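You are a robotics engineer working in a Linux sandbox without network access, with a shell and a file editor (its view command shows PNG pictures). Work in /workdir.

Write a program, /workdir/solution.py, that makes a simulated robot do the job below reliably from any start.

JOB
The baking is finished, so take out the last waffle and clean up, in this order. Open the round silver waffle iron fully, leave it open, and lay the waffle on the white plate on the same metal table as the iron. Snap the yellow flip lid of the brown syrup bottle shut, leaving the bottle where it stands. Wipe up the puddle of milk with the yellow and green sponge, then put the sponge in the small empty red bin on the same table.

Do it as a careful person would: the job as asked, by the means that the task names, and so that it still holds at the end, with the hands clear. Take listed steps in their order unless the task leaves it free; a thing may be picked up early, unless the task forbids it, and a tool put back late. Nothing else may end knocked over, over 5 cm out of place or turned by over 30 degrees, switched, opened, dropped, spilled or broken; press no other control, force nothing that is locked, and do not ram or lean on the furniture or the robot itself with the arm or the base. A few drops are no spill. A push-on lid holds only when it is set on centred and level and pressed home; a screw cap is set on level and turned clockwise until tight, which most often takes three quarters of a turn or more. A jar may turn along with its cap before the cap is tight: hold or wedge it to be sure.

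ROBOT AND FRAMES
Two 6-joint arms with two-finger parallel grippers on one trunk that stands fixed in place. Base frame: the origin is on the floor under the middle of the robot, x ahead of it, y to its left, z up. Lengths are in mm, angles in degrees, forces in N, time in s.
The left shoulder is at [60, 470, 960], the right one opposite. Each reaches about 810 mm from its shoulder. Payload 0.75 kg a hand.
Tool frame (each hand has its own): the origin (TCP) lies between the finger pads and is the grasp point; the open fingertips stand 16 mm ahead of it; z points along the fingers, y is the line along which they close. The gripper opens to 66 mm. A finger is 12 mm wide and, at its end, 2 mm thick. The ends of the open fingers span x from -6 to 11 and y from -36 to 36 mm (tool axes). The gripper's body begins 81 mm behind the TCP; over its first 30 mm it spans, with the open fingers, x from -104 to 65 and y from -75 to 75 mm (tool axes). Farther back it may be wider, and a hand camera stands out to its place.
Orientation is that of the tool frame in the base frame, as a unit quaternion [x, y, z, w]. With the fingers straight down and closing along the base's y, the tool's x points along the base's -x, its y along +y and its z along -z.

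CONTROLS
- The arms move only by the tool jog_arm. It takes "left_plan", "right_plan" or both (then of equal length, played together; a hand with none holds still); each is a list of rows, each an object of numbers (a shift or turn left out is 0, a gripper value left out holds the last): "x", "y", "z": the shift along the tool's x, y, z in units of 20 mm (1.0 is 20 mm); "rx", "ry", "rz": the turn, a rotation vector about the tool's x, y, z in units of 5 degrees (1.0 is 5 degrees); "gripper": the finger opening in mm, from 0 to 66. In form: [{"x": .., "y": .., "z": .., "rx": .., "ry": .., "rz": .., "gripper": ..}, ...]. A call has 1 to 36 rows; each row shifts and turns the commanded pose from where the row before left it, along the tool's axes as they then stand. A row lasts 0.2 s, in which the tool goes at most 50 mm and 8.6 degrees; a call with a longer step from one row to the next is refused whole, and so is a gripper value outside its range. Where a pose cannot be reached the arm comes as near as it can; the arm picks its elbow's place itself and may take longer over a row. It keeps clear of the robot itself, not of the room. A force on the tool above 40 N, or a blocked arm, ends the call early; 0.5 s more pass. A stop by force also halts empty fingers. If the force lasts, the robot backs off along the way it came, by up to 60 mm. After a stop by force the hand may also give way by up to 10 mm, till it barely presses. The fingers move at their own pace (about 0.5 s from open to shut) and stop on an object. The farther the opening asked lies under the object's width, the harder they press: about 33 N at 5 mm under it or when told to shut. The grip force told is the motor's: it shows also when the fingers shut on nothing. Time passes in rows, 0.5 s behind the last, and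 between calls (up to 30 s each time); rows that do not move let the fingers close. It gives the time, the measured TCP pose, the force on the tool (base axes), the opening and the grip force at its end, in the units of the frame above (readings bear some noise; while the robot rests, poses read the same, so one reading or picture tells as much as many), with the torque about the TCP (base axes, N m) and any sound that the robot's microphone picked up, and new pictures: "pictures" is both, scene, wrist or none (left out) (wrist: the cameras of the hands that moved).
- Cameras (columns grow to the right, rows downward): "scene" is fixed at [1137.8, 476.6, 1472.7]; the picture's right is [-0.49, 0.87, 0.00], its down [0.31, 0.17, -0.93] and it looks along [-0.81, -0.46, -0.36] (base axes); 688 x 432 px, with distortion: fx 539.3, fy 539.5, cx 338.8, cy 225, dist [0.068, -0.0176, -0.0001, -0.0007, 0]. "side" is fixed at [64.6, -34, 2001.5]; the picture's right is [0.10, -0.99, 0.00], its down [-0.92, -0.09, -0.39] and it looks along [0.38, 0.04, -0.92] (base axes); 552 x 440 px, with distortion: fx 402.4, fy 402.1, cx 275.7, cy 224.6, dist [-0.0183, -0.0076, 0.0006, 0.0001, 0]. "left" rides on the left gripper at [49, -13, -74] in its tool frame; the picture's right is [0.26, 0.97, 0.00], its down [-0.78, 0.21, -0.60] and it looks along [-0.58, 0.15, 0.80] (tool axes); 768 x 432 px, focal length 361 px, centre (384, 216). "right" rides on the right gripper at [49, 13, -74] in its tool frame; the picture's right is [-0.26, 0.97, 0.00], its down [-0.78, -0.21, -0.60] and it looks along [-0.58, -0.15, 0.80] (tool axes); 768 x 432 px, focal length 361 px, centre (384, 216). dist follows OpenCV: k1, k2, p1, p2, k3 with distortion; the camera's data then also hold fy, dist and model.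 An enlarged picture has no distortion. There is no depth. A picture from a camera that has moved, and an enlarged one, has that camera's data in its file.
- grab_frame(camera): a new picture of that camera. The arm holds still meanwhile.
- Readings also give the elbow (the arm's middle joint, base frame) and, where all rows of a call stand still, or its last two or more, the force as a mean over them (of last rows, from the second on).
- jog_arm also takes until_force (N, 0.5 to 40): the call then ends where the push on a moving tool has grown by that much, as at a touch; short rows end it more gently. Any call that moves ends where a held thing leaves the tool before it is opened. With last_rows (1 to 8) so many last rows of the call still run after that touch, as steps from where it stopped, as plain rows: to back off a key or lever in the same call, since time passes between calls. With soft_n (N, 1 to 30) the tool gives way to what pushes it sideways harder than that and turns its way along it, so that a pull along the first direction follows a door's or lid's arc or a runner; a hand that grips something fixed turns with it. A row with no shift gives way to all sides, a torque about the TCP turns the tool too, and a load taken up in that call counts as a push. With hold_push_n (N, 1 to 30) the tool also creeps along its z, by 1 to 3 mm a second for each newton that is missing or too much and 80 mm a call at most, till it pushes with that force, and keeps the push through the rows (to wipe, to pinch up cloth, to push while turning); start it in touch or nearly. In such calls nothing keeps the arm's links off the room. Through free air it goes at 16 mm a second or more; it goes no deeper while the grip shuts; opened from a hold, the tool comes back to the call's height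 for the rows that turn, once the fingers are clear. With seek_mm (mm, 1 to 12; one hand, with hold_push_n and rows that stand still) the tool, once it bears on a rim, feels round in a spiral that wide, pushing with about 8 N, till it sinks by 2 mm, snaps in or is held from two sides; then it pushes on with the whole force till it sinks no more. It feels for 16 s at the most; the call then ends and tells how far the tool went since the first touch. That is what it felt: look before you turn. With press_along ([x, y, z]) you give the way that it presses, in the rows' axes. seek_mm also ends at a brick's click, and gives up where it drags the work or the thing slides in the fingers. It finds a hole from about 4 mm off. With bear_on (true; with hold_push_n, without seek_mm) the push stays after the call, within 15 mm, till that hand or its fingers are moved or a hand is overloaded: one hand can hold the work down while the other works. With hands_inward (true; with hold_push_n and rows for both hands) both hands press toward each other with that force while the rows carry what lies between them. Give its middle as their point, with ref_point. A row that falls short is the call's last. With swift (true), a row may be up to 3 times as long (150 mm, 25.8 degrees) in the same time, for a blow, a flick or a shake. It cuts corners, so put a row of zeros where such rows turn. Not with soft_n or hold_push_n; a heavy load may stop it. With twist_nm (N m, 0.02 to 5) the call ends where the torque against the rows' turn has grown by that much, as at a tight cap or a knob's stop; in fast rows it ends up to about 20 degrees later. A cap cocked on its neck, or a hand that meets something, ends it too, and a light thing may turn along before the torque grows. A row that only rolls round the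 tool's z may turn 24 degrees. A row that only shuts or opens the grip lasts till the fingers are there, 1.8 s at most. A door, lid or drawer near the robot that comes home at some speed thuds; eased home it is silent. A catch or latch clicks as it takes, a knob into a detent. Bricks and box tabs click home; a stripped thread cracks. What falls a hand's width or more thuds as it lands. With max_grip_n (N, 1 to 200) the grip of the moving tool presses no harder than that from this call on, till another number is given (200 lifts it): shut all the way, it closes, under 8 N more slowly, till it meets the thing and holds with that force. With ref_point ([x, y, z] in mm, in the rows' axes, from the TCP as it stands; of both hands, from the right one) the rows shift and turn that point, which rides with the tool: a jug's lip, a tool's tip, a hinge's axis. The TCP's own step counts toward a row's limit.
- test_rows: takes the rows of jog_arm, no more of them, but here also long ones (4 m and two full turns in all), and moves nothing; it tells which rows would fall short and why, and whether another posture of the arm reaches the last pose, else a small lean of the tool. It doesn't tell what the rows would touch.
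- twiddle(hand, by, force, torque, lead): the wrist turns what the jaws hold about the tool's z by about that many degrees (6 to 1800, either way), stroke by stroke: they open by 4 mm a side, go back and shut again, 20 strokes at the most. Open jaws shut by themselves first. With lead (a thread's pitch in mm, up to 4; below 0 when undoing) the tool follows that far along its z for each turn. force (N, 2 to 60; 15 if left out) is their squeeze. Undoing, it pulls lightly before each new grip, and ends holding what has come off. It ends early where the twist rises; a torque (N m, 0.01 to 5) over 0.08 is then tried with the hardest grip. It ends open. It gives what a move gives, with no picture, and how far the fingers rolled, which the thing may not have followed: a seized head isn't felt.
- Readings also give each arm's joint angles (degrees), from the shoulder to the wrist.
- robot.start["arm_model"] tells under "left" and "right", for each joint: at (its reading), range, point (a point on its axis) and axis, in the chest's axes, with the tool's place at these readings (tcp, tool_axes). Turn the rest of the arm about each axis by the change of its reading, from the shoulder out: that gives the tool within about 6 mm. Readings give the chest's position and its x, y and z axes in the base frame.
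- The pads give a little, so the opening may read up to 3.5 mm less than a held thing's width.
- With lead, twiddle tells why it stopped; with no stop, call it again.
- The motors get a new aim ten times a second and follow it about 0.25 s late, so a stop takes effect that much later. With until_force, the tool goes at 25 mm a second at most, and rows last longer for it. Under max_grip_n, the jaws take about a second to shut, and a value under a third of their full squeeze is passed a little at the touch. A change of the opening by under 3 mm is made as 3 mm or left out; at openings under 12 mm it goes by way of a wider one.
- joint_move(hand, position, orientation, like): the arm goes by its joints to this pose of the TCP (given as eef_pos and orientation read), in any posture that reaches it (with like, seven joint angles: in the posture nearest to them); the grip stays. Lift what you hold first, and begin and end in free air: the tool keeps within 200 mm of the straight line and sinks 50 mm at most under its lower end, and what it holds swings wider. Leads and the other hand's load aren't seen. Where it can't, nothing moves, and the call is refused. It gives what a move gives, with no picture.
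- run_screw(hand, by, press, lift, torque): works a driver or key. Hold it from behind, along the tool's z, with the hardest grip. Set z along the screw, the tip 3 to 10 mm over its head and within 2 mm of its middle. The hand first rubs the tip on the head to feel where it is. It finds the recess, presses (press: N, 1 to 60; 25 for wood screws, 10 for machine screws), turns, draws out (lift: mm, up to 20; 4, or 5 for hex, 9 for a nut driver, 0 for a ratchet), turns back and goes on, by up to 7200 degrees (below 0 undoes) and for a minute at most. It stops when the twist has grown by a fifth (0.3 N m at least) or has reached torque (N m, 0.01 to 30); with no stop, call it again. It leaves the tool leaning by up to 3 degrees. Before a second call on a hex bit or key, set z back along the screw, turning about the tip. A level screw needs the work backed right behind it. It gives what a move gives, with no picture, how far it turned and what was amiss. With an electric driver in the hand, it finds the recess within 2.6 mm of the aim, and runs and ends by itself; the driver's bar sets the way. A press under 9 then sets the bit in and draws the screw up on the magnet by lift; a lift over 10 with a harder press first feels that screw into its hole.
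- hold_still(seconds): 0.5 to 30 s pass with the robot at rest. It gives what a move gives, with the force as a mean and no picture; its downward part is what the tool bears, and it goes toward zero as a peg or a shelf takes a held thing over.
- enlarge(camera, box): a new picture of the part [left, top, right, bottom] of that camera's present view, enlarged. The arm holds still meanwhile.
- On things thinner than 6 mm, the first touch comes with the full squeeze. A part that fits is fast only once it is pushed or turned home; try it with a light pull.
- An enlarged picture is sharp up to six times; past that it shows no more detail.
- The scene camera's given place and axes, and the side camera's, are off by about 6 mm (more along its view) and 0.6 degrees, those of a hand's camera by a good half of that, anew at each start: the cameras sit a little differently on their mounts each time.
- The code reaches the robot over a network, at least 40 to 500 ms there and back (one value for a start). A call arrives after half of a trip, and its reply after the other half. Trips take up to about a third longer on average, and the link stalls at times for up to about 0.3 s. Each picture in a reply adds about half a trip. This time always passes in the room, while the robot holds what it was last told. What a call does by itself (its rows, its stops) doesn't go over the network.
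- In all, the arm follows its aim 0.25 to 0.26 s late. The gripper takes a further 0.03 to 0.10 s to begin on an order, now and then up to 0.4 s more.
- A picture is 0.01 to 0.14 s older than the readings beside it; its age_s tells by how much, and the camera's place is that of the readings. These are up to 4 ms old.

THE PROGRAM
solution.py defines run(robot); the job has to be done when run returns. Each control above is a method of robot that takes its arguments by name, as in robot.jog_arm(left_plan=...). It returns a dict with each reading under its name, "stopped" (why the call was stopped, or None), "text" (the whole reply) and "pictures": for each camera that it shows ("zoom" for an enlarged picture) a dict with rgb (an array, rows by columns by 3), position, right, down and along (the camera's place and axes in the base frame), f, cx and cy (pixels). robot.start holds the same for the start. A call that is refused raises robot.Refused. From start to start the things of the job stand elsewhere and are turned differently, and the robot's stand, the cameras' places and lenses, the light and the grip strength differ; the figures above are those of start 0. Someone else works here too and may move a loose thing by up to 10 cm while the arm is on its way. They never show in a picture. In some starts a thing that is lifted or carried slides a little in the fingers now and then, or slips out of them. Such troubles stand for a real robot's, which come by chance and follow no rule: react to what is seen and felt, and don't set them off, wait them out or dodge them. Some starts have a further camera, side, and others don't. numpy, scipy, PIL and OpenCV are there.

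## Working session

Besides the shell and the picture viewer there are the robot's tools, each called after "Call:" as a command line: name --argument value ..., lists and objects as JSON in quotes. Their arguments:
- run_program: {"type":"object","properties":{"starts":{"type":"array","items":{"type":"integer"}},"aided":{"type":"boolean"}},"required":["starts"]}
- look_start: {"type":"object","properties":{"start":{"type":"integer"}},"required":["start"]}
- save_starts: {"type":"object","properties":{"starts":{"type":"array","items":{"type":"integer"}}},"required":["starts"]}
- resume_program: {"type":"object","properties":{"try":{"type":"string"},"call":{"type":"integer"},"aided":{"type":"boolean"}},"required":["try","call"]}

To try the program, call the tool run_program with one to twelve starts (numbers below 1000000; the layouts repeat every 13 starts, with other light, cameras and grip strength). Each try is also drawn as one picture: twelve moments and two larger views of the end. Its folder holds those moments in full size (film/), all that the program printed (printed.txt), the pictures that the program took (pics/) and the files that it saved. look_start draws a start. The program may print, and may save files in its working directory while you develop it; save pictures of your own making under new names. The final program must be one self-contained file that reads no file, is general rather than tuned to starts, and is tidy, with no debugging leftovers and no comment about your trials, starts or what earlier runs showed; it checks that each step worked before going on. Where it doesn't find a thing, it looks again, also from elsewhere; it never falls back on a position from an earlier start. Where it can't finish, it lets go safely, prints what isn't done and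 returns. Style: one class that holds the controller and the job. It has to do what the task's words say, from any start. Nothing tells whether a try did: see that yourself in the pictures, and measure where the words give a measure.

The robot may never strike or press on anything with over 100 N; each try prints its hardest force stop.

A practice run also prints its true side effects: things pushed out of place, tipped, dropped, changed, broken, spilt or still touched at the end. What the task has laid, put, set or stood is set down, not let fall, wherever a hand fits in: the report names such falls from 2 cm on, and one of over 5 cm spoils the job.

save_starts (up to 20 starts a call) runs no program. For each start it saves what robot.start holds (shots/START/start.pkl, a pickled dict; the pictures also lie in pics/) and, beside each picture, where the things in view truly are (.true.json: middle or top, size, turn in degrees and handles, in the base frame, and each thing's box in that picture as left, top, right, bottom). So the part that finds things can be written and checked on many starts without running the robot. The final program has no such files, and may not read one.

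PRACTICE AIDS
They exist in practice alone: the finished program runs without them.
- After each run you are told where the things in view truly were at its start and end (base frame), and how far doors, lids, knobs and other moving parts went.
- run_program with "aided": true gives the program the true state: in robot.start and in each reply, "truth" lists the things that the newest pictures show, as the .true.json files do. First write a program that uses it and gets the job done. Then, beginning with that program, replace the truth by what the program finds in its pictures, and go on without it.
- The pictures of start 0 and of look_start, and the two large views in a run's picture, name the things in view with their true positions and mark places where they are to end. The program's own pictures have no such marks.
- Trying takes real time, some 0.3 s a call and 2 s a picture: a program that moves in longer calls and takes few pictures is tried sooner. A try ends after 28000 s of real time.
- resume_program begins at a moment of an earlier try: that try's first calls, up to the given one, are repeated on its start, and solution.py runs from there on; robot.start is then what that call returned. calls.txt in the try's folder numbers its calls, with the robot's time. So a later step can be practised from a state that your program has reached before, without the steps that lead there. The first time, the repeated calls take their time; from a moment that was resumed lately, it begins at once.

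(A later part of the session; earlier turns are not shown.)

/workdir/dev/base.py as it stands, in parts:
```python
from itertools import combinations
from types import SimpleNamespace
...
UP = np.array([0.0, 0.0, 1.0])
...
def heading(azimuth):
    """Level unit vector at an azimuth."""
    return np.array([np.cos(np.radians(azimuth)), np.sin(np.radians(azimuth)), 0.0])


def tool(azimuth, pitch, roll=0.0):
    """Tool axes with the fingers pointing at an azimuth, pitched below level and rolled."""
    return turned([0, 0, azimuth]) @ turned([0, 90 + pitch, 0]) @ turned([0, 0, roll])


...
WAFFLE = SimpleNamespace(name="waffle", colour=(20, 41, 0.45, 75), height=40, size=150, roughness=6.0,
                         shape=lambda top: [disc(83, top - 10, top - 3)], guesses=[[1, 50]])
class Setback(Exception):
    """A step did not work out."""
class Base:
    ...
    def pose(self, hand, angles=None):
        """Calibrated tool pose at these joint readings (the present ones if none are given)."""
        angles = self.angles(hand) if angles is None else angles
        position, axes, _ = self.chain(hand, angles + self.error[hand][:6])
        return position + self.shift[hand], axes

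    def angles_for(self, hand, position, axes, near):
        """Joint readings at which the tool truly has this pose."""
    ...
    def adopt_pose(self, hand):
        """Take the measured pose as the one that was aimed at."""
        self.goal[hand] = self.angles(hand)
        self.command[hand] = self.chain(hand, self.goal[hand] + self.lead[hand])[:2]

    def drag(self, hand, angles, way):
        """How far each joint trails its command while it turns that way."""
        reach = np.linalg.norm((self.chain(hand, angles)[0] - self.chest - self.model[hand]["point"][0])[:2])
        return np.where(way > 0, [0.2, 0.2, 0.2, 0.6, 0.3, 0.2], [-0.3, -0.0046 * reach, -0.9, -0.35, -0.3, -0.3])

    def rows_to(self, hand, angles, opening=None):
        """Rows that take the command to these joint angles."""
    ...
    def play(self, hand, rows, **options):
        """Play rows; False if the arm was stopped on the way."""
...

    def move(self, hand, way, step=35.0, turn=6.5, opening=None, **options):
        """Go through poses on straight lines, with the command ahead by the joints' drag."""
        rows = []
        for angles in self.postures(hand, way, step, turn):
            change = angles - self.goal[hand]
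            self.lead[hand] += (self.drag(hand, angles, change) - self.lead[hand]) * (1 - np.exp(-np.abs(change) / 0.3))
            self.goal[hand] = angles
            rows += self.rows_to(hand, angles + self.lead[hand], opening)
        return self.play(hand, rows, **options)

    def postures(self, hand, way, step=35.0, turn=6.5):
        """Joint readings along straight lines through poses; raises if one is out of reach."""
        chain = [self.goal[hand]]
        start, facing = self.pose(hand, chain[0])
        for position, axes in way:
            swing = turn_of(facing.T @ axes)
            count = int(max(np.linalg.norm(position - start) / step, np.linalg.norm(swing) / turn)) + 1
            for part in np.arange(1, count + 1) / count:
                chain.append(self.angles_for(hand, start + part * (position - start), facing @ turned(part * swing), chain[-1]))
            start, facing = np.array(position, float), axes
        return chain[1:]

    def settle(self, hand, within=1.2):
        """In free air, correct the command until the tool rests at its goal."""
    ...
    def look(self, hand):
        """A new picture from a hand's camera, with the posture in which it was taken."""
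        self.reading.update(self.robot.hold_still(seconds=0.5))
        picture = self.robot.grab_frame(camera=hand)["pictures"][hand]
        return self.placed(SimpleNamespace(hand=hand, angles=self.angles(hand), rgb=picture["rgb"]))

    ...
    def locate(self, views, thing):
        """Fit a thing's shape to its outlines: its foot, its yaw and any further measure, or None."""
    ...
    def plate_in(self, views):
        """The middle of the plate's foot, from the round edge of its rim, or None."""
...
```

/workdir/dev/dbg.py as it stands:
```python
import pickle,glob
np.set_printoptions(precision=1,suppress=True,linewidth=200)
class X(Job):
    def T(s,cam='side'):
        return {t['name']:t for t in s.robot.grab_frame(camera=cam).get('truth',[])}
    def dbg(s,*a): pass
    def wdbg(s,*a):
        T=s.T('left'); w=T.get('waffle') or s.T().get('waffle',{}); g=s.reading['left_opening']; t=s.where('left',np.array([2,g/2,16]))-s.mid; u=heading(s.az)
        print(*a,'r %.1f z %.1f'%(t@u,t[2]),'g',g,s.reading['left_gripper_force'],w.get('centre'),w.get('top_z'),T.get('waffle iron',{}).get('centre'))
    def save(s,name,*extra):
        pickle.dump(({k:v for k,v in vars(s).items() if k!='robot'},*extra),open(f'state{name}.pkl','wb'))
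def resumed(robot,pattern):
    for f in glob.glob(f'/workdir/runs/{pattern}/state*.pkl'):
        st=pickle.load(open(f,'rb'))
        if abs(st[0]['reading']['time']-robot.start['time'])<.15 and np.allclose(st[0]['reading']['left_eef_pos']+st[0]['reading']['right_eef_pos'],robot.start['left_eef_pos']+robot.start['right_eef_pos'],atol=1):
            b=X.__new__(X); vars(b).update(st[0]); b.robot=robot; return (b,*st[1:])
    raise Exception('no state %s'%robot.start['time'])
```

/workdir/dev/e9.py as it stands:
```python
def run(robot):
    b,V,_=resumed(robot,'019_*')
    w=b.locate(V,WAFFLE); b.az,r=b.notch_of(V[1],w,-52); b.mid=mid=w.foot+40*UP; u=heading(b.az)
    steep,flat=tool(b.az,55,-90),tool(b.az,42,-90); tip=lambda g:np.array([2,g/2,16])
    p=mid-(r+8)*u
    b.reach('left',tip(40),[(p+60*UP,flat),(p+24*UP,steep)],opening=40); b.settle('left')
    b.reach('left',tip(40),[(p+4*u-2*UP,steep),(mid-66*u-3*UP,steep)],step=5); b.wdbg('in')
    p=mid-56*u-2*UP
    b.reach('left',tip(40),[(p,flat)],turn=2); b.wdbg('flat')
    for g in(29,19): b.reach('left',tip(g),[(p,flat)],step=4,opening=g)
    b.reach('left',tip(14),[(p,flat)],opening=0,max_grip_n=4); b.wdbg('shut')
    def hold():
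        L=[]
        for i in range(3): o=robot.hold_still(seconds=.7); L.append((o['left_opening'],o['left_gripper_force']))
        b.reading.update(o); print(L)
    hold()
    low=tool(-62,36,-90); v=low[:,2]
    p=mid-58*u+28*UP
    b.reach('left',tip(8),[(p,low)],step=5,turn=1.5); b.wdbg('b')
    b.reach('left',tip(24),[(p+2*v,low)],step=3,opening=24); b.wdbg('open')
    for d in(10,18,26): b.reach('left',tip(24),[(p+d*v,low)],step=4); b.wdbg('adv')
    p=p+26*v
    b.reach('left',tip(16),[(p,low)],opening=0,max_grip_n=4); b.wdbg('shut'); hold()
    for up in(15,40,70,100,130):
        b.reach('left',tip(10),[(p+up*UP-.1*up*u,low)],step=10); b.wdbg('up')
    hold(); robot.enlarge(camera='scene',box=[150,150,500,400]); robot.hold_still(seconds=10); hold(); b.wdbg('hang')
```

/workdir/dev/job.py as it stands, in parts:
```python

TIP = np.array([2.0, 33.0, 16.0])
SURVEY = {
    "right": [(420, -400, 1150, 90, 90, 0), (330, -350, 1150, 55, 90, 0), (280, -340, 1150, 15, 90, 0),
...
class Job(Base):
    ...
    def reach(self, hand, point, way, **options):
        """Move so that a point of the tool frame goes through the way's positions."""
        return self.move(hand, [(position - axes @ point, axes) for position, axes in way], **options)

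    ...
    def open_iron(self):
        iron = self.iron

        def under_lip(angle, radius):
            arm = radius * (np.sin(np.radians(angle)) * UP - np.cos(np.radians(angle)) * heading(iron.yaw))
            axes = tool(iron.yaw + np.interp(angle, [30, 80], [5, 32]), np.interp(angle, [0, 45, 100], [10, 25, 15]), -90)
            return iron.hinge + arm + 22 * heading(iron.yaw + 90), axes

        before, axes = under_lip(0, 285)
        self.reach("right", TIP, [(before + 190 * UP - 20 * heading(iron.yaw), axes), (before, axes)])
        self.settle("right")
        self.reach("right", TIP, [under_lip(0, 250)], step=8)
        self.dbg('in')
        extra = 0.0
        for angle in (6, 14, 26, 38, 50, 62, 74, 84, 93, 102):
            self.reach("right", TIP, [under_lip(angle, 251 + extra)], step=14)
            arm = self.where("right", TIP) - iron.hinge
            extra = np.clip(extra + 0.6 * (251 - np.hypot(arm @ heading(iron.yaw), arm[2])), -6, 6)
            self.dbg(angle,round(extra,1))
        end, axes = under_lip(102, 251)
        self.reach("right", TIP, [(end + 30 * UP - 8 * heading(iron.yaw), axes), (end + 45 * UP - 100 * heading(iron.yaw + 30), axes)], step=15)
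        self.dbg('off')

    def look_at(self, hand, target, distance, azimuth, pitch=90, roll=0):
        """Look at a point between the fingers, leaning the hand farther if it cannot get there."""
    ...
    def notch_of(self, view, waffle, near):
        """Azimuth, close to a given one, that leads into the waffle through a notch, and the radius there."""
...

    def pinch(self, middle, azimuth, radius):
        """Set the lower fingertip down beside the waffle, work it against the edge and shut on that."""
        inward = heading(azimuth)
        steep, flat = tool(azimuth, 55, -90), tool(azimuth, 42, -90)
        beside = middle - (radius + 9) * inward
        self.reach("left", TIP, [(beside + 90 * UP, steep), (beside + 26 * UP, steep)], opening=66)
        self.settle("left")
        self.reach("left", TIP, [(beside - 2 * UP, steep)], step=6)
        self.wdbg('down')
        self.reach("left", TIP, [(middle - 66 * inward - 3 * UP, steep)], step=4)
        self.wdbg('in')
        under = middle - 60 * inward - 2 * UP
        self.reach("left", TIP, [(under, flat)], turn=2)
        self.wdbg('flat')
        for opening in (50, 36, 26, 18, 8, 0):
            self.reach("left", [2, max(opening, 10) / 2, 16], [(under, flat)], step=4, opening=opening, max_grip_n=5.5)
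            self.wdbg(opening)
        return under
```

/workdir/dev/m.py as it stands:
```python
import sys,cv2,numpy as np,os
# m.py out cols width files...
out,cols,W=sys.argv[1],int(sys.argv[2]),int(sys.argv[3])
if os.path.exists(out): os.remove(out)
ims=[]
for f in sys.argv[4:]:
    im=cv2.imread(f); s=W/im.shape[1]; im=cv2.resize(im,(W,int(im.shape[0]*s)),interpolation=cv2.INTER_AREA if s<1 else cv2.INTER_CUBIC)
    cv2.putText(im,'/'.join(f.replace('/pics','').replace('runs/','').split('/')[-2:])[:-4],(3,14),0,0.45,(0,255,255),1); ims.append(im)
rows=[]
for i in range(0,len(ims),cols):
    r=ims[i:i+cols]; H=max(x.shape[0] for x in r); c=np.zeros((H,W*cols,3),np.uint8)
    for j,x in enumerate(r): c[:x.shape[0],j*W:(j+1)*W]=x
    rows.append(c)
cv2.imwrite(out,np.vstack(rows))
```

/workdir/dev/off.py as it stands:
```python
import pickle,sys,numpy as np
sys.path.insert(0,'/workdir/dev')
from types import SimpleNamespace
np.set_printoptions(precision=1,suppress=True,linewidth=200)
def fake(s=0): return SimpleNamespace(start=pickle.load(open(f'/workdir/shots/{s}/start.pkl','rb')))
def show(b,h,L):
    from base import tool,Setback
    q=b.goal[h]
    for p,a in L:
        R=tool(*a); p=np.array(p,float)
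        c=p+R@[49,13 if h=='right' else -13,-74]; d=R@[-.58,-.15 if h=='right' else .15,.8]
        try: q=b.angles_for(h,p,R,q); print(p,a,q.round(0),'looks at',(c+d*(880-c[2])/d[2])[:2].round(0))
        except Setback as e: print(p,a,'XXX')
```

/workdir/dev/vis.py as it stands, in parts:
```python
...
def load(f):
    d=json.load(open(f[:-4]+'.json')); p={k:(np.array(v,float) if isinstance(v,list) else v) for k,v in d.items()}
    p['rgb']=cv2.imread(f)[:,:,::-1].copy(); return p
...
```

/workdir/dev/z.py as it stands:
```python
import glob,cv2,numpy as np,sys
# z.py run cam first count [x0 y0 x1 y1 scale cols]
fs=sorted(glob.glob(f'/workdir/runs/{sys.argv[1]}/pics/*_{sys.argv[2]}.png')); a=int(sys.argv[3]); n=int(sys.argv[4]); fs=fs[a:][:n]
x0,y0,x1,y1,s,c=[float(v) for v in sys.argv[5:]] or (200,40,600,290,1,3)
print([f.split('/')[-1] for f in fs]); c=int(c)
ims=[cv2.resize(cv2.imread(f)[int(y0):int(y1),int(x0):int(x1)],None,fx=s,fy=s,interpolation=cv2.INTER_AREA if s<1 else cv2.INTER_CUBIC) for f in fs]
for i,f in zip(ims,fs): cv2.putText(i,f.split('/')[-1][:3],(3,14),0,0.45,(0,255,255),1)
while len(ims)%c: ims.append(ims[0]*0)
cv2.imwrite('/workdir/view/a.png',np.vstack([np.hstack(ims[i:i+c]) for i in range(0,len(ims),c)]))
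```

View /workdir/view/a.png

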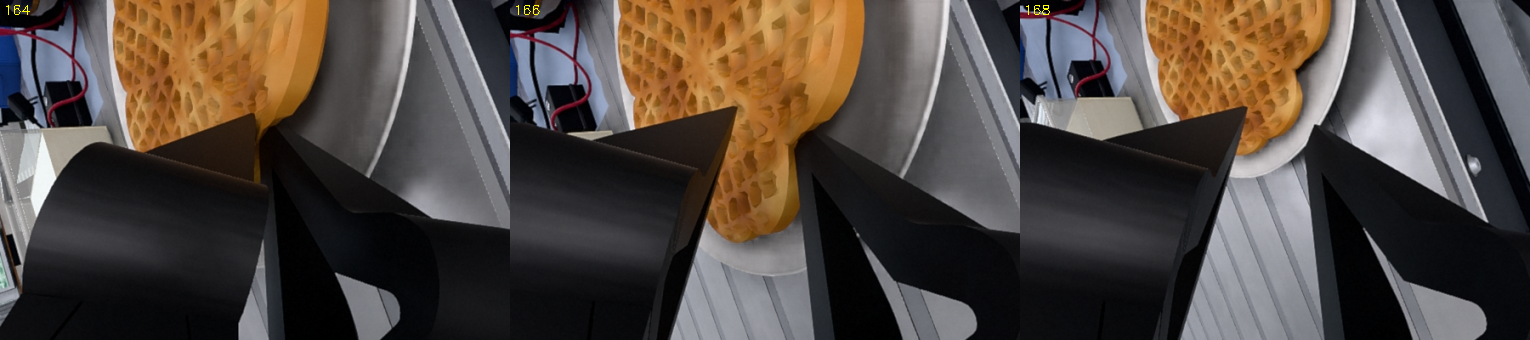

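```bash
cd /workdir && python3 - <<'E'
s=open('dev/e9.py').read()
a=s.index("    hold()\n    low=tool(-62"); 
s=s[:a]+'''    for r,z in((62,16),(85,22),(112,24),(138,22)):
        b.reach('left',tip(8),[(mid-r*u+z*UP,flat)],step=6); b.wdbg('drag')
    p=mid-138*u+19*UP
    for g in(18,32,46): b.reach('left',tip(g),[(p,flat)],step=4,opening=g)
    b.wdbg('open')
    b.reach('left',tip(46),[(mid-140*u-9*UP,flat)],step=5,opening=62); b.wdbg('down')
    b.reach('left',tip(62),[(mid-118*u-9*UP,flat)],step=5); b.wdbg('adv')
    for g,r,z in((44,117,0),(30,116,8),(18,116,13)): b.reach('left',tip(g),[(mid-r*u+z*UP,flat)],step=4,opening=g); b.wdbg('close')
    p=mid-116*u+14*UP
    b.reach('left',tip(12),[(p,flat)],opening=0,max_grip_n=5); b.wdbg('shut'); hold()
    for up in(15,40,70,100,130):
        b.reach('left',tip(10),[(p+up*UP+.1*up*u,flat)],step=10); b.wdbg('up')
    hold(); robot.enlarge(camera='scene',box=[150,150,500,400]); robot.hold_still(seconds=10); hold(); b.wdbg('hang')
'''
open('dev/e9.py','w').write(s)
E
cat dev/base.py dev/job.py dev/dbg.py dev/e9.py > solution.py
```

```text
(no output)
```

Call:
resume_program --try "019_start21" --call 96 --aided true

```text
start 21: the program ran to its end; ended at 211 s after 60 calls; force stops 0; side effects: waffle is still touched; sponge was laid on the spill, not wiped over it; picture: runs/025_start21/film.png
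truly, at the start (base frame, mm): waffle iron lid middle [480.0, -100.0, 925.0], turned to -0.0 degrees (shut 0.0, open 100.0); side plate middle [385.0, 133.0, 860.0], turned -84.0 degrees; maple flavour bottle flip lid middle [340.0, -164.0, 1037.0], turned to 70.0 degrees (shut 0.0, open 150.0); sponge middle [370.0, -360.0, 866.0]; red bin top [505.0, -310.0, 854.0], turned -90.0 degrees; maple flavour bottle middle [340.0, -180.0, 933.0], turned 0.0 degrees; small bin middle [505.0, -310.0, 878.0], turned -90.0 degrees
truly, at the end (base frame, mm): waffle iron lid middle [647.0, -100.0, 1027.0], turned to 100.0 degrees (shut 0.0, open 100.0); waffle middle [441.0, -40.0, 1003.0]; side plate middle [385.0, 133.0, 860.0], turned -84.0 degrees; maple flavour bottle flip lid middle [340.0, -164.0, 1037.0], turned to 70.0 degrees (shut 0.0, open 150.0); sponge middle [370.0, -360.0, 866.0]; red bin top [505.0, -310.0, 854.0], turned -90.0 degrees; waffle iron middle [485.0, -101.0, 876.0], turned -90.0 degrees; front pull cord middle [611.0, -33.0, 956.0]; rear pull cord middle [614.0, -10.0, 958.0]; maple flavour bottle middle [340.0, -180.0, 933.0], turned 0.0 degrees; browning dial middle [674.0, -100.0, 1013.0], turned to 0.0 degrees (shut 0.0, open 240.0); lid pull block middle [630.0, 40.0, 868.0], turned -90.0 degrees; small bin middle [505.0, -310.0, 878.0], turned -90.0 degrees; batter tub middle [708.0, 137.0, 895.0], turned -90.0 degrees; waffle iron cord middle [756.0, -73.0, 862.0]; paper towel middle [754.0, -69.0, 851.0], its own corners [[560.0, 66.0, 851.0], [561.0, -204.0, 851.0], [948.0, -203.0, 850.0], [947.0, 66.0, 854.0]], 100% lying open
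truly, parts that move: waffle iron lid turns from 0 (shut) to 100 (open) degrees: -0 at the start, -0 to 100 on the way, 100 at the end; maple flavour bottle flip lid turns from 0 (shut) to 150 (open) degrees: 70 at the start, 70 to 70 on the way, 70 at the end; browning dial turns from 0 (shut) to 240 (open) degrees: 0 at the start, 0 to 0 on the way, 0 at the end
   waffle [489.3 -98.   -0.2  55.1] 380 0.94
in r -65.9 z 2.1 g 39.9 0.1 [497.0, -108.0, 897.0] 904.0 [485.0, -101.0, 876.0]
flat r -56.5 z 3.1 g 39.9 0.0 [499.0, -110.0, 897.0] 905.0 [485.0, -101.0, 876.0]
shut r -56.4 z 3.3 g 11.8 3.0 [499.0, -110.0, 897.0] 904.0 [485.0, -101.0, 876.0]
drag r -63.8 z 15.1 g 7.6 3.5 [495.0, -105.0, 899.0] 914.0 [485.0, -101.0, 876.0]
drag r -86.3 z 22.7 g 7.2 2.8 [479.0, -89.0, 902.0] 922.0 [485.0, -101.0, 876.0]
drag r -112.6 z 24.4 g 7.2 2.7 [465.0, -68.0, 904.0] 924.0 [485.0, -101.0, 876.0]
drag r -138.7 z 23.0 g 7.2 2.9 [448.0, -49.0, 907.0] 922.0 [485.0, -101.0, 876.0]
open r -138.9 z 16.6 g 46.4 0.1 [449.0, -50.0, 906.0] 918.0 [485.0, -101.0, 876.0]
down r -147.2 z -19.0 g 62.3 0.0 [449.0, -50.0, 906.0] 918.0 [485.0, -101.0, 876.0]
adv r -119.3 z -12.2 g 62.3 0.0 [449.0, -50.0, 906.0] 918.0 [485.0, -101.0, 876.0]
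close r -118.9 z -0.6 g 43.3 0.1 [449.0, -50.0, 906.0] 918.0 [485.0, -101.0, 876.0]
close r -118.0 z 7.6 g 30.8 0.0 [451.0, -52.0, 907.0] 923.0 [485.0, -101.0, 876.0]
close r -116.9 z 14.0 g 17.9 1.2 [451.0, -52.0, 907.0] 928.0 [485.0, -101.0, 876.0]
shut r -115.4 z 17.9 g 10.3 4.8 [450.0, -51.0, 908.0] 933.0 [485.0, -101.0, 876.0]
[(9.9, 4.1), (9.9, 3.8), (9.9, 4.0)]
up r -114.7 z 29.7 g 9.9 2.8 [449.0, -51.0, 911.0] 945.0 [485.0, -101.0, 876.0]
up r -110.0 z 57.1 g 3.8 30.0 [448.0, -47.0, 923.0] 973.0 [485.0, -101.0, 876.0]
up r -108.5 z 85.3 g 5.7 7.2 [444.0, -45.0, 943.0] 1002.0 [485.0, -101.0, 876.0]
up r -106.0 z 115.0 g 5.7 7.4 [440.0, -38.0, 965.0] 1031.0 [485.0, -101.0, 876.0]
up r -102.6 z 144.8 g 5.3 6.7 [441.0, -39.0, 994.0] 1061.0 [485.0, -101.0, 876.0]
[(5.3, 7.6), (5.3, 7.2), (5.3, 7.0)]
[(5.3, 6.6), (5.3, 6.7), (5.3, 7.2)]
hang r -103.1 z 154.6 g 5.3 7.2 [441.0, -40.0, 1003.0] 1071.0 [485.0, -101.0, 876.0]
```

```bash
cd /workdir && python3 dev/z.py 025_start21 left -14 12 200 40 600 330 0.9 4; cp view/a.png view/b.png; python3 dev/m.py view/a.png 1 700 runs/025_start21/pics/*zoom.png
```

```text
['142_left.png', '146_left.png', '148_left.png', '150_left.png', '153_left.png', '155_left.png', '157_left.png', '159_left.png', '165_left.png', '167_left.png', '169_left.png', '171_left.png']
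```

View /workdir/view/b.png

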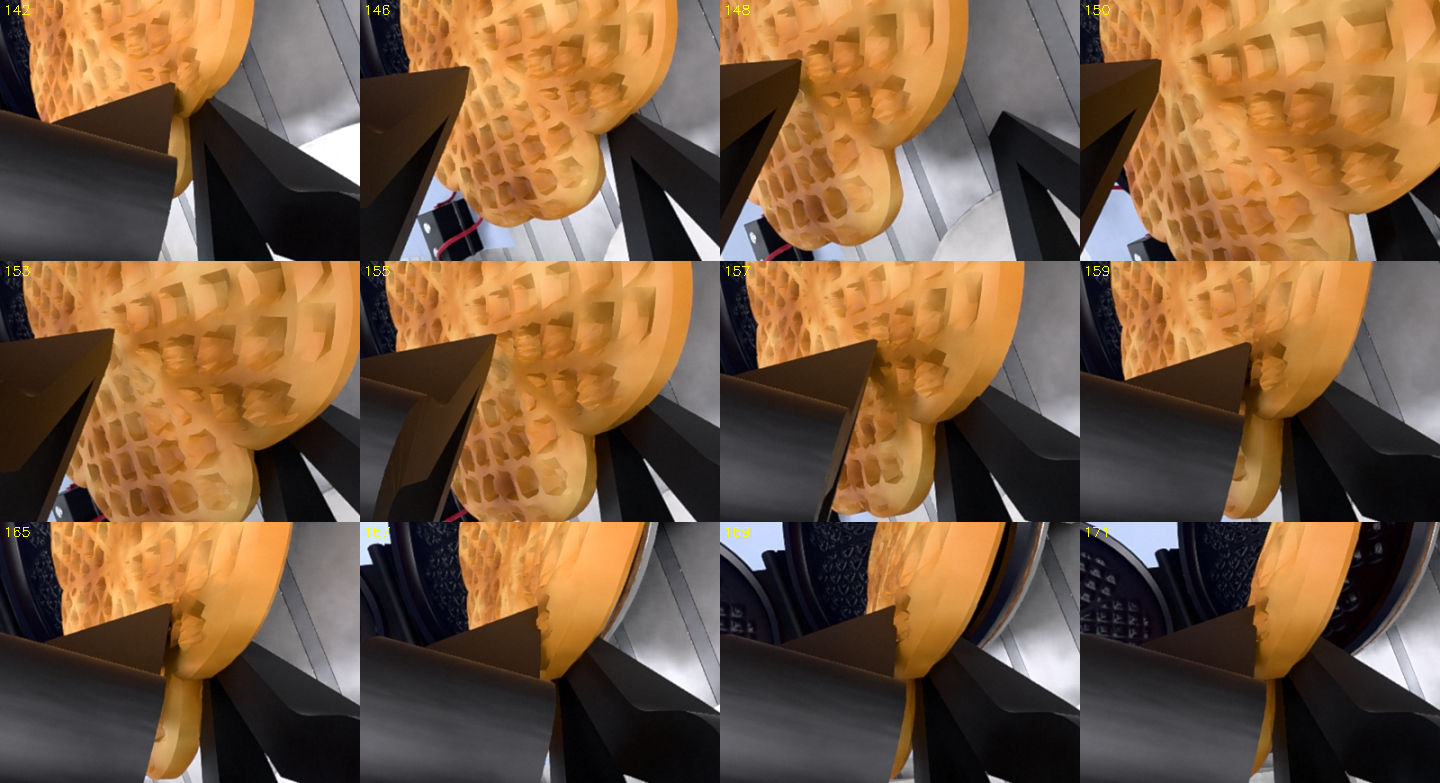

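```bash
cd /workdir && python3 - <<'E'
s=open('dev/job.py').read()
a=s.index("    def pinch(")
s=s[:a]+'''    def lead_tip(self, middle, azimuth, steps, speed=5.0, holding=False):
        """Lead the left hand's lower fingertip through steps of (inward, up, pitch, opening) about a point."""
        for inward, up, pitch, opening in steps:
            way = [(middle + inward * heading(azimuth) + up * UP, tool(azimuth, pitch, -90))]
            for _ in range(3):
                arrived = self.reach("left", fingertip(opening), way, step=speed, turn=2.5, opening=opening)
                if holding and not self.holds("left"):
                    raise Setback("the waffle slipped from the fingers")
                if arrived:
                    break
            else:
                raise Setback("the left hand is blocked")
            self.wdbg(middle,azimuth,inward,up)

    def holds(self, hand):
        """Whether the fingers press on something."""
        return self.reading[hand + "_gripper_force"] > 0.9

    def take_waffle(self, middle, azimuth, radius):
        """Pinch the waffle's edge, draw it out over the iron's rim and take a deeper hold there."""
        self.lead_tip(middle, azimuth, [(-radius - 8, 60, 42, 40), (-radius - 8, 24, 55, 40)], speed=25)
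        self.settle("left")
        self.lead_tip(middle, azimuth, [(-radius - 4, -2, 55, 40), (-66, -3, 55, 40), (-56, -2, 42, 40),
                                        (-56, -2, 42, 29), (-56, -2, 42, 19), (-54, 0, 42, 5.5)])
        self.lead_tip(middle, azimuth, [(-62, 16, 42, 5.5), (-85, 22, 42, 5.5), (-138, 22, 42, 5.5)], holding=True)
        self.lead_tip(middle, azimuth, [(-138, 19, 42, 20), (-138, 16, 42, 38), (-139, 6, 42, 56), (-140, -9, 42, 56), (-118, -9, 42, 56),
                                        (-117, 0, 42, 44), (-116, 8, 42, 30), (-116, 13, 42, 18), (-115, 15, 42, 6.5)])
        self.lead_tip(middle, azimuth, [(-112, 60, 42, 6.5), (-102, 140, 42, 6.5)], speed=10, holding=True)
'''
s=s.replace('''TIP = np.array([2.0, 33.0, 16.0])
''','''def fingertip(opening):
    """The tip, in the tool frame, of the finger that is the lower one at a roll of -90 degrees."""
    return np.array([2.0, opening / 2, 16.0])


TIP = fingertip(66)
''')
open('dev/job.py','w').write(s)
s=open('dev/dbg.py').read()
s=s.replace("def wdbg(s,*a):","def wdbg(s,mid,az,*a):").replace("s.mid;","mid;").replace("heading(s.az)","heading(az)")
open('dev/dbg.py','w').write(s)
E
cat > dev/e9.py <<'E'
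def run(robot):
    b,V,T=resumed(robot,'019_*')
    p0=np.array(T['side plate']['centre'])
    plate=b.plate_in([b.look_at('right',p0,520,75,72)]); print(b.pose('right')[0])
    w=b.locate(V,WAFFLE); az,r=b.notch_of(V[1],w,-52)
    b.take_waffle(w.foot+40*UP,az,r)
    b.plate_in([b.look('right')]); b.plate_in([b.look('left')])
    b.lead_tip(plate,az,[(5,170,42,6.5)],speed=10,holding=True)
    b.plate_in([b.look('right')]); b.plate_in([b.look('left')]); robot.grab_frame(camera='scene')
    b.lead_tip(plate,az,[(5,125,42,6.5),(-15,95,42,6.5),(-36,60,42,6.5),(-46,30,42,6.5),(-48,15,42,6.5)],speed=8,holding=True)
    b.lead_tip(plate,az,[(-48,13,42,20),(-50,12,45,34),(-62,12,55,34),(-76,16,62,34),(-92,26,62,34),(-110,70,55,34)])
E
cat dev/base.py dev/job.py dev/dbg.py dev/e9.py > solution.py
```

```text
(no output)
```

Call:
resume_program --try "019_start4" --call 97 --aided true

```text
start 4: the program crashed; ended at 159 s after 30 calls; force stops 0; side effects: sponge was laid on the spill, not wiped over it; picture: runs/026_start4/film.png
truly, at the start (base frame, mm): waffle iron lid middle [480.0, -100.0, 925.0], turned to -0.0 degrees (shut 0.0, open 100.0); side plate middle [395.0, 70.0, 860.0], turned -90.0 degrees; maple flavour bottle flip lid middle [340.0, -164.0, 1037.0], turned to 70.0 degrees (shut 0.0, open 150.0); sponge middle [361.0, -354.0, 866.0]; red bin top [505.0, -310.0, 854.0], turned -90.0 degrees; maple flavour bottle middle [340.0, -180.0, 933.0], turned 0.0 degrees; small bin middle [505.0, -310.0, 878.0], turned -90.0 degrees
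truly, at the end (base frame, mm): waffle iron lid middle [637.0, -90.0, 1027.0], turned to 100.0 degrees (shut 0.0, open 100.0); waffle middle [475.0, -84.0, 897.0]; side plate middle [395.0, 76.0, 860.0], turned -93.0 degrees; maple flavour bottle flip lid middle [340.0, -164.0, 1037.0], turned to 70.0 degrees (shut 0.0, open 150.0); sponge middle [361.0, -354.0, 866.0]; red bin top [505.0, -310.0, 854.0], turned -90.0 degrees; waffle iron middle [475.0, -90.0, 876.0], turned -90.0 degrees; front pull cord middle [602.0, -12.0, 958.0]; rear pull cord middle [603.0, 0.0, 959.0]; maple flavour bottle middle [340.0, -180.0, 933.0], turned 0.0 degrees; lid pull block middle [630.0, 40.0, 868.0], turned -91.0 degrees; browning dial middle [664.0, -91.0, 1013.0], turned to 0.0 degrees (shut 0.0, open 240.0); small bin middle [505.0, -310.0, 878.0], turned -90.0 degrees; batter tub middle [708.0, 137.0, 895.0], turned -90.0 degrees; waffle iron cord middle [749.0, -70.0, 862.0]; paper towel middle [750.0, -68.0, 852.0], its own corners [[561.0, 69.0, 855.0], [554.0, -198.0, 851.0], [943.0, -204.0, 850.0], [945.0, 65.0, 854.0]], 100% lying open
truly, parts that move: waffle iron lid turns from 0 (shut) to 100 (open) degrees: -0 at the start, -0 to 100 on the way, 100 at the end; maple flavour bottle flip lid turns from 0 (shut) to 150 (open) degrees: 70 at the start, 70 to 70 on the way, 70 at the end; browning dial turns from 0 (shut) to 240 (open) degrees: 0 at the start, 0 to 0 on the way, 0 at the end
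   plate [386.  76.] 0.45 0.27
[ 277.9 -185.9 1187.7]
   waffle [487.8 -88.1  -2.   53.5] 381 0.95
-86.08034709827112 60 r -87.3 z 63.6 g 40.0 0.1 [491.0, -100.0, 897.0] 904.0 [485.0, -100.0, 876.0]
-86.08034709827112 24 r -87.1 z 19.1 g 40.0 0.0 [491.0, -100.0, 897.0] 904.0 [485.0, -100.0, 876.0]
-82.08034709827112 -2 r -81.5 z 6.2 g 39.3 0.1 [491.0, -100.0, 897.0] 904.0 [485.0, -100.0, 876.0]
-66 -3 r -66.7 z 0.1 g 40.0 0.0 [496.0, -108.0, 897.0] 904.0 [485.0, -101.0, 876.0]
-56 -2 r -57.8 z 1.5 g 40.0 0.5 [498.0, -110.0, 897.0] 905.0 [485.0, -101.0, 876.0]
-56 -2 r -57.2 z 1.5 g 29.2 0.1 [498.0, -110.0, 897.0] 905.0 [485.0, -101.0, 876.0]
-56 -2 r -57.3 z 1.4 g 19.1 0.1 [498.0, -110.0, 897.0] 905.0 [485.0, -101.0, 876.0]
STOP stopped in row 1 (left hand): the held thing left the tool; the commanded pose is now the measured one ["left joints allow a turn about the tool's z of: [270.0, -80.0]", 'stopped in row 1 (left hand): the held thing left the tool; the commanded pose is now the measured one']
-54 0 r -50.2 z 0.3 g 6.0 3.5 [498.0, -112.0, 897.0] 905.0 [485.0, -101.0, 876.0]
-62 16 r -61.1 z 3.0 g 6.2 4.4 [494.0, -107.0, 897.0] 905.0 [485.0, -101.0, 876.0]
-85 22 r -84.2 z 4.8 g 6.0 3.2 [478.0, -90.0, 897.0] 906.0 [475.0, -90.0, 876.0]
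STOP stopped in row 6 (left hand): the held thing left the tool; the commanded pose is now the measured one ["left joints allow a turn about the tool's z of: [270.0, -80.0]", 'stopped in row 6 (left hand): the held thing left the tool; the commanded pose is now the measured one']
Traceback (most recent call last):
  File "solution.py", line 596, in run
    b.take_waffle(w.foot+40*UP,az,r)
    ~~~~~~~~~~~~~^^^^^^^^^^^^^^^^^^^
  File "solution.py", line 570, in take_waffle
    self.lead_tip(middle, azimuth, [(-62, 16, 42, 5.5), (-85, 22, 42, 5.5), (-138, 22, 42, 5.5)], holding=True)
    ~~~~~~~~~~~~~^^^^^^^^^^^^^^^^^^^^^^^^^^^^^^^^^^^^^^^^^^^^^^^^^^^^^^^^^^^^^^^^^^^^^^^^^^^^^^^^^^^^^^^^^^^^^^
  File "solution.py", line 553, in lead_tip
    raise Setback("the waffle slipped from the fingers")
<run_path>.Setback: the waffle slipped from the fingers
```

```bash
cd /workdir && python3 - <<'E'
s=open('dev/base.py').read()
a=s.index("    def move(self"); b=s.index("    def postures(")
s=s[:a]+'''    def move(self, hand, way, step=35.0, turn=6.5, opening=None, free=True, **options):
        """Go through poses on straight lines, with the command ahead by the joints' drag.

        In free air, a tool that ends well off its goal is sent there once more.
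        """
        rows = []
        for angles in self.postures(hand, way, step, turn):
            change = angles - self.goal[hand]
            self.lead[hand] += (self.drag(hand, angles, change) - self.lead[hand]) * (1 - np.exp(-np.abs(change) / 0.3))
            self.goal[hand] = angles
            rows += self.rows_to(hand, angles + self.lead[hand], opening)
        arrived = self.play(hand, rows, **options)
        if arrived and free and np.linalg.norm(self.pose(hand)[0] - way[-1][0]) > 8:
            print('  resync', hand, self.pose(hand)[0] - way[-1][0])
            self.adopt_pose(hand)
            return self.move(hand, way[-1:], step, turn, free=False)
        return arrived

    def grip(self, hand, opening, **options):
        """Move only the fingers."""
        self.play(hand, [{"gripper": float(opening)}] * 2, **options)

    def holds(self, hand):
        """Whether the fingers press on something."""
        return self.reading[hand + "_gripper_force"] > 0.9

'''+s[b:]
open('dev/base.py','w').write(s)
s=open('dev/job.py').read()
a=s.index("    def lead_tip(")
s=s[:a]+'''    def lead_tip(self, middle, azimuth, steps, speed=5.0, free=True, holding=False):
        """Lead the left hand's lower fingertip through steps of (inward, up, pitch, opening) about a point."""
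        for inward, up, pitch, opening in steps:
            way = [(middle + inward * heading(azimuth) + up * UP, tool(azimuth, pitch, -90))]
            for _ in range(3):
                arrived = self.reach("left", fingertip(opening), way, step=speed, turn=2.5, opening=opening, free=free)
                if holding and not self.holds("left"):
                    raise Setback("the waffle slipped from the fingers")
                if arrived:
                    break
            else:
                raise Setback("the left hand is blocked")
            self.wdbg(middle,azimuth,inward,up)

    def take_waffle(self, middle, azimuth, radius):
        """Pinch the waffle's edge, draw it out over the iron's rim and take a deeper hold there."""
        lead = partial(self.lead_tip, middle, azimuth)
        lead([(-radius - 8, 60, 42, 40), (-radius - 8, 24, 55, 40)], speed=25)
        self.settle("left")
        lead([(-radius - 4, -2, 55, 40), (-66, -3, 55, 40), (-56, -2, 42, 40), (-56, -2, 42, 29), (-56, -2, 42, 19)], free=False)
        self.grip("left", 5.5)
        lead([(-58, 16, 42, 5.5), (-80, 23, 42, 5.5), (-136, 23, 42, 5.5)], holding=True)
        self.grip("left", 18)
        lead([(-139, 17, 42, 38), (-139, 6, 42, 56), (-140, -9, 42, 56), (-118, -9, 42, 56),
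              (-117, 0, 42, 44), (-116, 8, 42, 30), (-116, 13, 42, 19)])
        self.grip("left", 6.5)
        lead([(-110, 60, 42, 6.5), (-102, 140, 42, 6.5)], speed=10, holding=True)
'''
s=s.replace("under_lip(angle, 251 + extra)], step=14)","under_lip(angle, 251 + extra)], step=14, free=False)").replace("[under_lip(0, 250)], step=8)","[under_lip(0, 250)], step=8, free=False)")
open('dev/job.py','w').write(s)
s=open('dev/base.py').read()
s=s.replace("from itertools","from functools import partial\nfrom itertools")
open('dev/base.py','w').write(s)
s=open('dev/e9.py').read()
s=s.replace("(-110,70,55,34)])","(-110,70,55,34)],free=False)").replace("    b.lead_tip(plate,az,[(-48,13,42,20),","    b.grip('left',18)\n    b.lead_tip(plate,az,[").replace("(-48,15,42,6.5)","(-46,18,42,6.5)")
open('dev/e9.py','w').write(s)
E
cat dev/base.py dev/job.py dev/dbg.py dev/e9.py > solution.py
```

```text
(no output)
```

Call:
resume_program --try "019_start4" --call 97 --aided true

```text
start 4: the program ran to its end; ended at 207 s after 84 calls; force stops 0; side effects: sponge was laid on the spill, not wiped over it; picture: runs/027_start4/film.png
truly, at the start (base frame, mm): waffle iron lid middle [480.0, -100.0, 925.0], turned to -0.0 degrees (shut 0.0, open 100.0); side plate middle [395.0, 70.0, 860.0], turned -90.0 degrees; maple flavour bottle flip lid middle [340.0, -164.0, 1037.0], turned to 70.0 degrees (shut 0.0, open 150.0); sponge middle [361.0, -354.0, 866.0]; red bin top [505.0, -310.0, 854.0], turned -90.0 degrees; maple flavour bottle middle [340.0, -180.0, 933.0], turned 0.0 degrees; small bin middle [505.0, -310.0, 878.0], turned -90.0 degrees
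truly, at the end (base frame, mm): waffle iron lid middle [647.0, -100.0, 1027.0], turned to 100.0 degrees (shut 0.0, open 100.0); waffle middle [388.0, 54.0, 867.0]; side plate middle [397.0, 67.0, 860.0], turned -89.0 degrees; maple flavour bottle flip lid middle [340.0, -164.0, 1037.0], turned to 70.0 degrees (shut 0.0, open 150.0); sponge middle [361.0, -354.0, 866.0]; red bin top [505.0, -310.0, 854.0], turned -90.0 degrees; maple flavour bottle middle [340.0, -180.0, 933.0], turned 0.0 degrees; waffle iron middle [485.0, -101.0, 876.0], turned -90.0 degrees; rear pull cord middle [610.0, -7.0, 959.0]; front pull cord middle [609.0, -20.0, 958.0]; lid pull block middle [630.0, 40.0, 868.0], turned -90.0 degrees; batter tub middle [708.0, 137.0, 895.0], turned -90.0 degrees; small bin middle [505.0, -310.0, 878.0], turned -90.0 degrees; browning dial middle [674.0, -100.0, 1012.0], turned to 0.0 degrees (shut 0.0, open 240.0)
truly, parts that move: waffle iron lid turns from 0 (shut) to 100 (open) degrees: -0 at the start, -0 to 100 on the way, 100 at the end; maple flavour bottle flip lid turns from 0 (shut) to 150 (open) degrees: 70 at the start, 70 to 70 on the way, 70 at the end; browning dial turns from 0 (shut) to 240 (open) degrees: 0 at the start, 0 to 0 on the way, 0 at the end
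rn about the tool's z of: [270.0, -80.0]", 'stopped in row 2 (left hand): the held thing left the tool; the commanded pose is now the measured one']
  resync left [  0.4  -1.  -11.1]
-58 16 r -58.2 z 10.3 g 6.2 5.4 [495.0, -107.0, 898.0] 913.0 [485.0, -101.0, 876.0]
-80 23 r -81.3 z 17.3 g 6.2 4.8 [480.0, -90.0, 901.0] 919.0 [485.0, -101.0, 876.0]
-136 23 r -136.8 z 18.8 g 6.2 5.5 [444.0, -48.0, 907.0] 921.0 [485.0, -101.0, 876.0]
-139 17 r -139.5 z 11.2 g 38.2 0.1 [444.0, -48.0, 907.0] 917.0 [485.0, -101.0, 876.0]
  resync left [-2.6 -1.6 -9.5]
-139 6 r -136.7 z 13.9 g 56.1 0.2 [444.0, -48.0, 907.0] 919.0 [485.0, -101.0, 876.0]
-140 -9 r -140.8 z -9.4 g 56.1 0.1 [444.0, -48.0, 907.0] 917.0 [485.0, -101.0, 876.0]
-118 -9 r -118.1 z -8.9 g 56.1 0.0 [444.0, -48.0, 907.0] 917.0 [485.0, -101.0, 876.0]
-117 0 r -117.2 z 5.1 g 44.2 0.0 [445.0, -49.0, 907.0] 926.0 [485.0, -101.0, 876.0]
-116 8 r -116.9 z 13.4 g 30.1 0.4 [448.0, -54.0, 907.0] 929.0 [485.0, -101.0, 876.0]
-116 13 r -116.6 z 18.7 g 19.1 0.0 [450.0, -57.0, 907.0] 932.0 [485.0, -101.0, 876.0]
-110 60 r -112.1 z 65.3 g 7.6 4.6 [445.0, -52.0, 929.0] 979.0 [485.0, -101.0, 876.0]
-102 140 r -104.6 z 144.8 g 7.6 5.1 [439.0, -43.0, 992.0] 1059.0 [485.0, -101.0, 876.0]
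   plate [386.  76.] 0.42 0.26
   plate [850. 182.] 0.16 0.15
5 170 r 3.4 z 172.6 g 7.6 4.7 [404.0, 37.0, 979.0] 1046.0 [485.0, -101.0, 876.0]
   plate [386.  76.] 0.27 0.24
   plate [840. 308.] 0.23 0.21
5 125 r 3.0 z 123.6 g 7.6 4.0 [406.0, 37.0, 932.0] 998.0 [485.0, -101.0, 876.0]
-15 95 r -17.0 z 98.9 g 7.6 3.6 [401.0, 43.0, 921.0] 973.0 [485.0, -101.0, 876.0]
-36 60 r -37.0 z 62.0 g 7.6 4.3 [394.0, 52.0, 902.0] 935.0 [485.0, -101.0, 876.0]
STOP None ["left hand out of reach, approached as far as the arm can: row 3 (row 3: the arm can't take that pose from this posture; short by 6.0 mm and 0.0 degrees)", "left joints allow a turn about the tool's z of: [360.0, -260.0]"]
-46 30 r -46.5 z 26.3 g 7.6 4.8 [387.0, 54.0, 871.0] 899.0 [485.0, -101.0, 876.0]
-46 18 r -46.0 z 16.2 g 7.6 4.8 [388.0, 52.0, 868.0] 889.0 [485.0, -101.0, 876.0]
-50 12 r -48.4 z 10.4 g 33.8 0.4 [390.0, 52.0, 868.0] 883.0 [485.0, -101.0, 876.0]
-62 12 r -60.8 z 8.7 g 33.6 0.1 [390.0, 53.0, 867.0] 881.0 [485.0, -101.0, 876.0]
-76 16 r -73.9 z 15.5 g 33.8 0.0 [388.0, 54.0, 867.0] 881.0 [485.0, -101.0, 876.0]
-92 26 r -91.8 z 25.5 g 33.8 0.1 [388.0, 54.0, 867.0] 881.0 [485.0, -101.0, 876.0]
-110 70 r -109.3 z 70.4 g 33.8 0.0 [388.0, 54.0, 867.0] 881.0 [485.0, -101.0, 876.0]
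```

```bash
cd /workdir && cat > dev/k2.py <<'E'
from off import *
import json,glob
exec(open('/workdir/dev/base.py').read()+open('/workdir/dev/job.py').read())
b=Job(fake())
P=[]
for s in range(13):
    T={}
    for f in glob.glob(f'/workdir/shots/{s}/pics/*.true.json'):
        d=json.load(open(f)); d=d if isinstance(d,list) else d.get('things',d)
        for t in d: T[t['name']]=t
    sp=T['sponge']; c=np.array(sp['corners'])[:,:2]; e=c[2]-c[1] if np.linalg.norm(c[2]-c[1])>np.linalg.norm(c[1]-c[0]) else c[1]-c[0]
    print(s,T['side plate']['centre'][:2],sp['centre'][:2],round(np.degrees(np.arctan2(e[1],e[0]))%180),T['small bin']['centre'][:2],T['small bin']['yaw'],T['small bin']['size'][:2],T['maple flavour bottle']['centre'][:2]); P.append(T['side plate']['centre'][:2])
for p in sorted(set(map(tuple,P))):
  out=[]
  for az,pitch in((-52,42),(-52,55),(-30,42),(-75,42)):
    q=b.postures('left',[(np.array([330,60,1100.]),tool(-60,75,-10)),(np.array([400,0,1050.]),tool(az,55,-90))])[-1]; L=[]
    for r,z in((5,170),(5,125),(-36,60),(-46,18)):
        R=tool(az,pitch,-90); q=b.angles_for('left',np.r_[p,850]+r*heading(az)+z*UP-R@fingertip(6),R,q); L.append(int(q[4]))
    out.append(L)
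  print(p,out)
E
cd dev && python3 k2.py
```

```text
0 [395.0, 70.0] [356.0, -369.0] 19 [514.0, -327.0] -87.0 [82.0, 150.0] [340.0, -180.0]
1 [419.0, 186.0] [351.0, -355.0] 67 [497.0, -321.0] -166.0 [82.0, 150.0] [340.0, -180.0]
2 [392.0, 193.0] [355.0, -348.0] 42 [505.0, -310.0] -90.0 [82.0, 150.0] [340.0, -180.0]
3 [414.0, 192.0] [353.0, -369.0] 177 [496.0, -324.0] 2.0 [82.0, 150.0] [340.0, -180.0]
4 [395.0, 70.0] [361.0, -354.0] 169 [505.0, -310.0] -90.0 [82.0, 150.0] [340.0, -180.0]
5 [395.0, 70.0] [370.0, -360.0] 0 [511.0, -323.0] -177.0 [82.0, 150.0] [340.0, -180.0]
6 [439.0, 143.0] [370.0, -360.0] 0 [505.0, -310.0] -90.0 [82.0, 150.0] [340.0, -180.0]
7 [395.0, 70.0] [354.0, -355.0] 151 [505.0, -310.0] -90.0 [82.0, 150.0] [340.0, -180.0]
8 [385.0, 133.0] [370.0, -360.0] 0 [505.0, -310.0] -90.0 [82.0, 150.0] [340.0, -180.0]
9 [423.0, 150.0] [370.0, -360.0] 0 [502.0, -316.0] -177.0 [82.0, 150.0] [340.0, -180.0]
10 [374.0, 98.0] [360.0, -397.0] 77 [505.0, -360.0] -90.0 [82.0, 150.0] [340.0, -230.0]
11 [416.0, 135.0] [352.0, -364.0] 17 [505.0, -310.0] -90.0 [82.0, 150.0] [340.0, -180.0]
12 [427.0, 142.0] [352.0, -355.0] 31 [518.0, -315.0] -84.0 [82.0, 150.0] [340.0, -180.0]Traceback (most recent call last):
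  File "/workdir/dev/k2.py", line 18, in <module>
    R=tool(az,pitch,-90); q=b.angles_for('left',np.r_[p,850]+r*heading(az)+z*UP-R@fingertip(6),R,q); L.append(int(q[4]))
                            ~~~~~~~~~~~~^^^^^^^^^^^^^^^^^^^^^^^^^^^^^^^^^^^^^^^^^^^^^^^^^^^^^^^^^^^
  File "<string>", line 145, in angles_for
Setback: the left hand cannot reach [335. 123. 923.]
```

```bash
cd /workdir/dev && python3 - <<'E'
from off import *
exec(open('/workdir/dev/base.py').read()+open('/workdir/dev/job.py').read())
b=Job(fake()); print(np.array(b.model['left']['range']).tolist())
for p in [(374,98),(395,70),(392,193),(439,143),(385,133),(390,280),(500,200)]:
  out=[]
  for az,pitch in((-52,42),(-52,60),(-30,42),(-72,42)):
    q=b.postures('left',[(np.array([330,60,1100.]),tool(-60,75,-10)),(np.array([400,0,1050.]),tool(az,55,-90))])[-1]; L=[]
    for r,z in((5,170),(-36,60),(-46,18)):
        R=tool(az,pitch,-90)
        try: q=b.angles_for('left',np.r_[p,850]+r*heading(az)+z*UP-R@fingertip(6),R,q); L.append('%d/%d'%(q[3],q[4]))
        except Setback: L.append('X')
    out.append(' '.join(L))
  print(p,out)
for az in(-52,-40,-65):
  q=b.postures('left',[(np.array([330,60,1100.]),tool(-60,75,-10)),(np.array([400,0,1050.]),tool(az,55,-90))])[-1]; L=[]
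  for r,z in((-56,-2),(-136,23),(-140,-9),(-102,140)):
        R=tool(az,42,-90); q=b.angles_for('left',np.r_[490,-100,890]+r*heading(az)+z*UP-R@fingertip(6),R,q); L.append(q.round(0))
  print(az,L)
E
```

```text
[[-175.0, 175.0], [-104.0, 70.0], [0.0, 0.0], [2.0, 178.0], [-175.0, 175.0], [-105.0, 126.0], [-175.0, 175.0]]
(374, 98) ['6/23 90/3 161/10', '2/51 3/29 5/20', '-39/33 X X', '41/36 75/26 92/26']
(395, 70) ['5/25 53/3 158/7', '1/53 2/31 4/23', '-37/34 X X', '39/36 71/26 88/25']
(392, 193) ['31/27 88/16 120/19', '10/50 18/29 27/21', '-25/25 X X', '49/46 71/39 82/38']
(439, 143) ['26/27 79/13 114/15', '8/53 15/31 20/24', '-24/27 X X', '46/45 68/36 79/35']
(385, 133) ['16/24 92/7 141/13', '5/50 9/28 13/20', '-35/30 X X', '45/39 74/31 88/30']
(390, 280) ['44/38 79/30 97/31', '18/53 30/34 40/26', '1/23 -19/-1 -2/-14', '51/57 65/50 71/48']
(500, 200) ['38/35 72/24 91/24', '14/57 23/37 28/30', '-3/24 -43/2 11/-7', '48/54 62/46 69/44']
-52 [array([53., 37., 78., -3., 17., 93.]), array([ 53.,  21., 100.,  -5.,  10.,  96.]), array([ 53.,  24., 103., -11.,   5., 102.]), array([53., 20., 79., -2., 33., 92.])]
-40 [array([ 58.,  38.,  76., -36.,  23., 136.]), array([ 61.,  23.,  97., -50.,  21., 153.]), array([ 62.,  26., 100., -64.,  18., 167.]), array([ 60.,  22.,  76., -24.,  38., 123.])]
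-65 [array([48., 39., 76., 35., 23., 45.]), array([44., 23., 97., 50., 20., 28.]), array([ 44.,  26., 100.,  63.,  17.,  14.]), array([46., 22., 76., 23., 38., 58.])]
```

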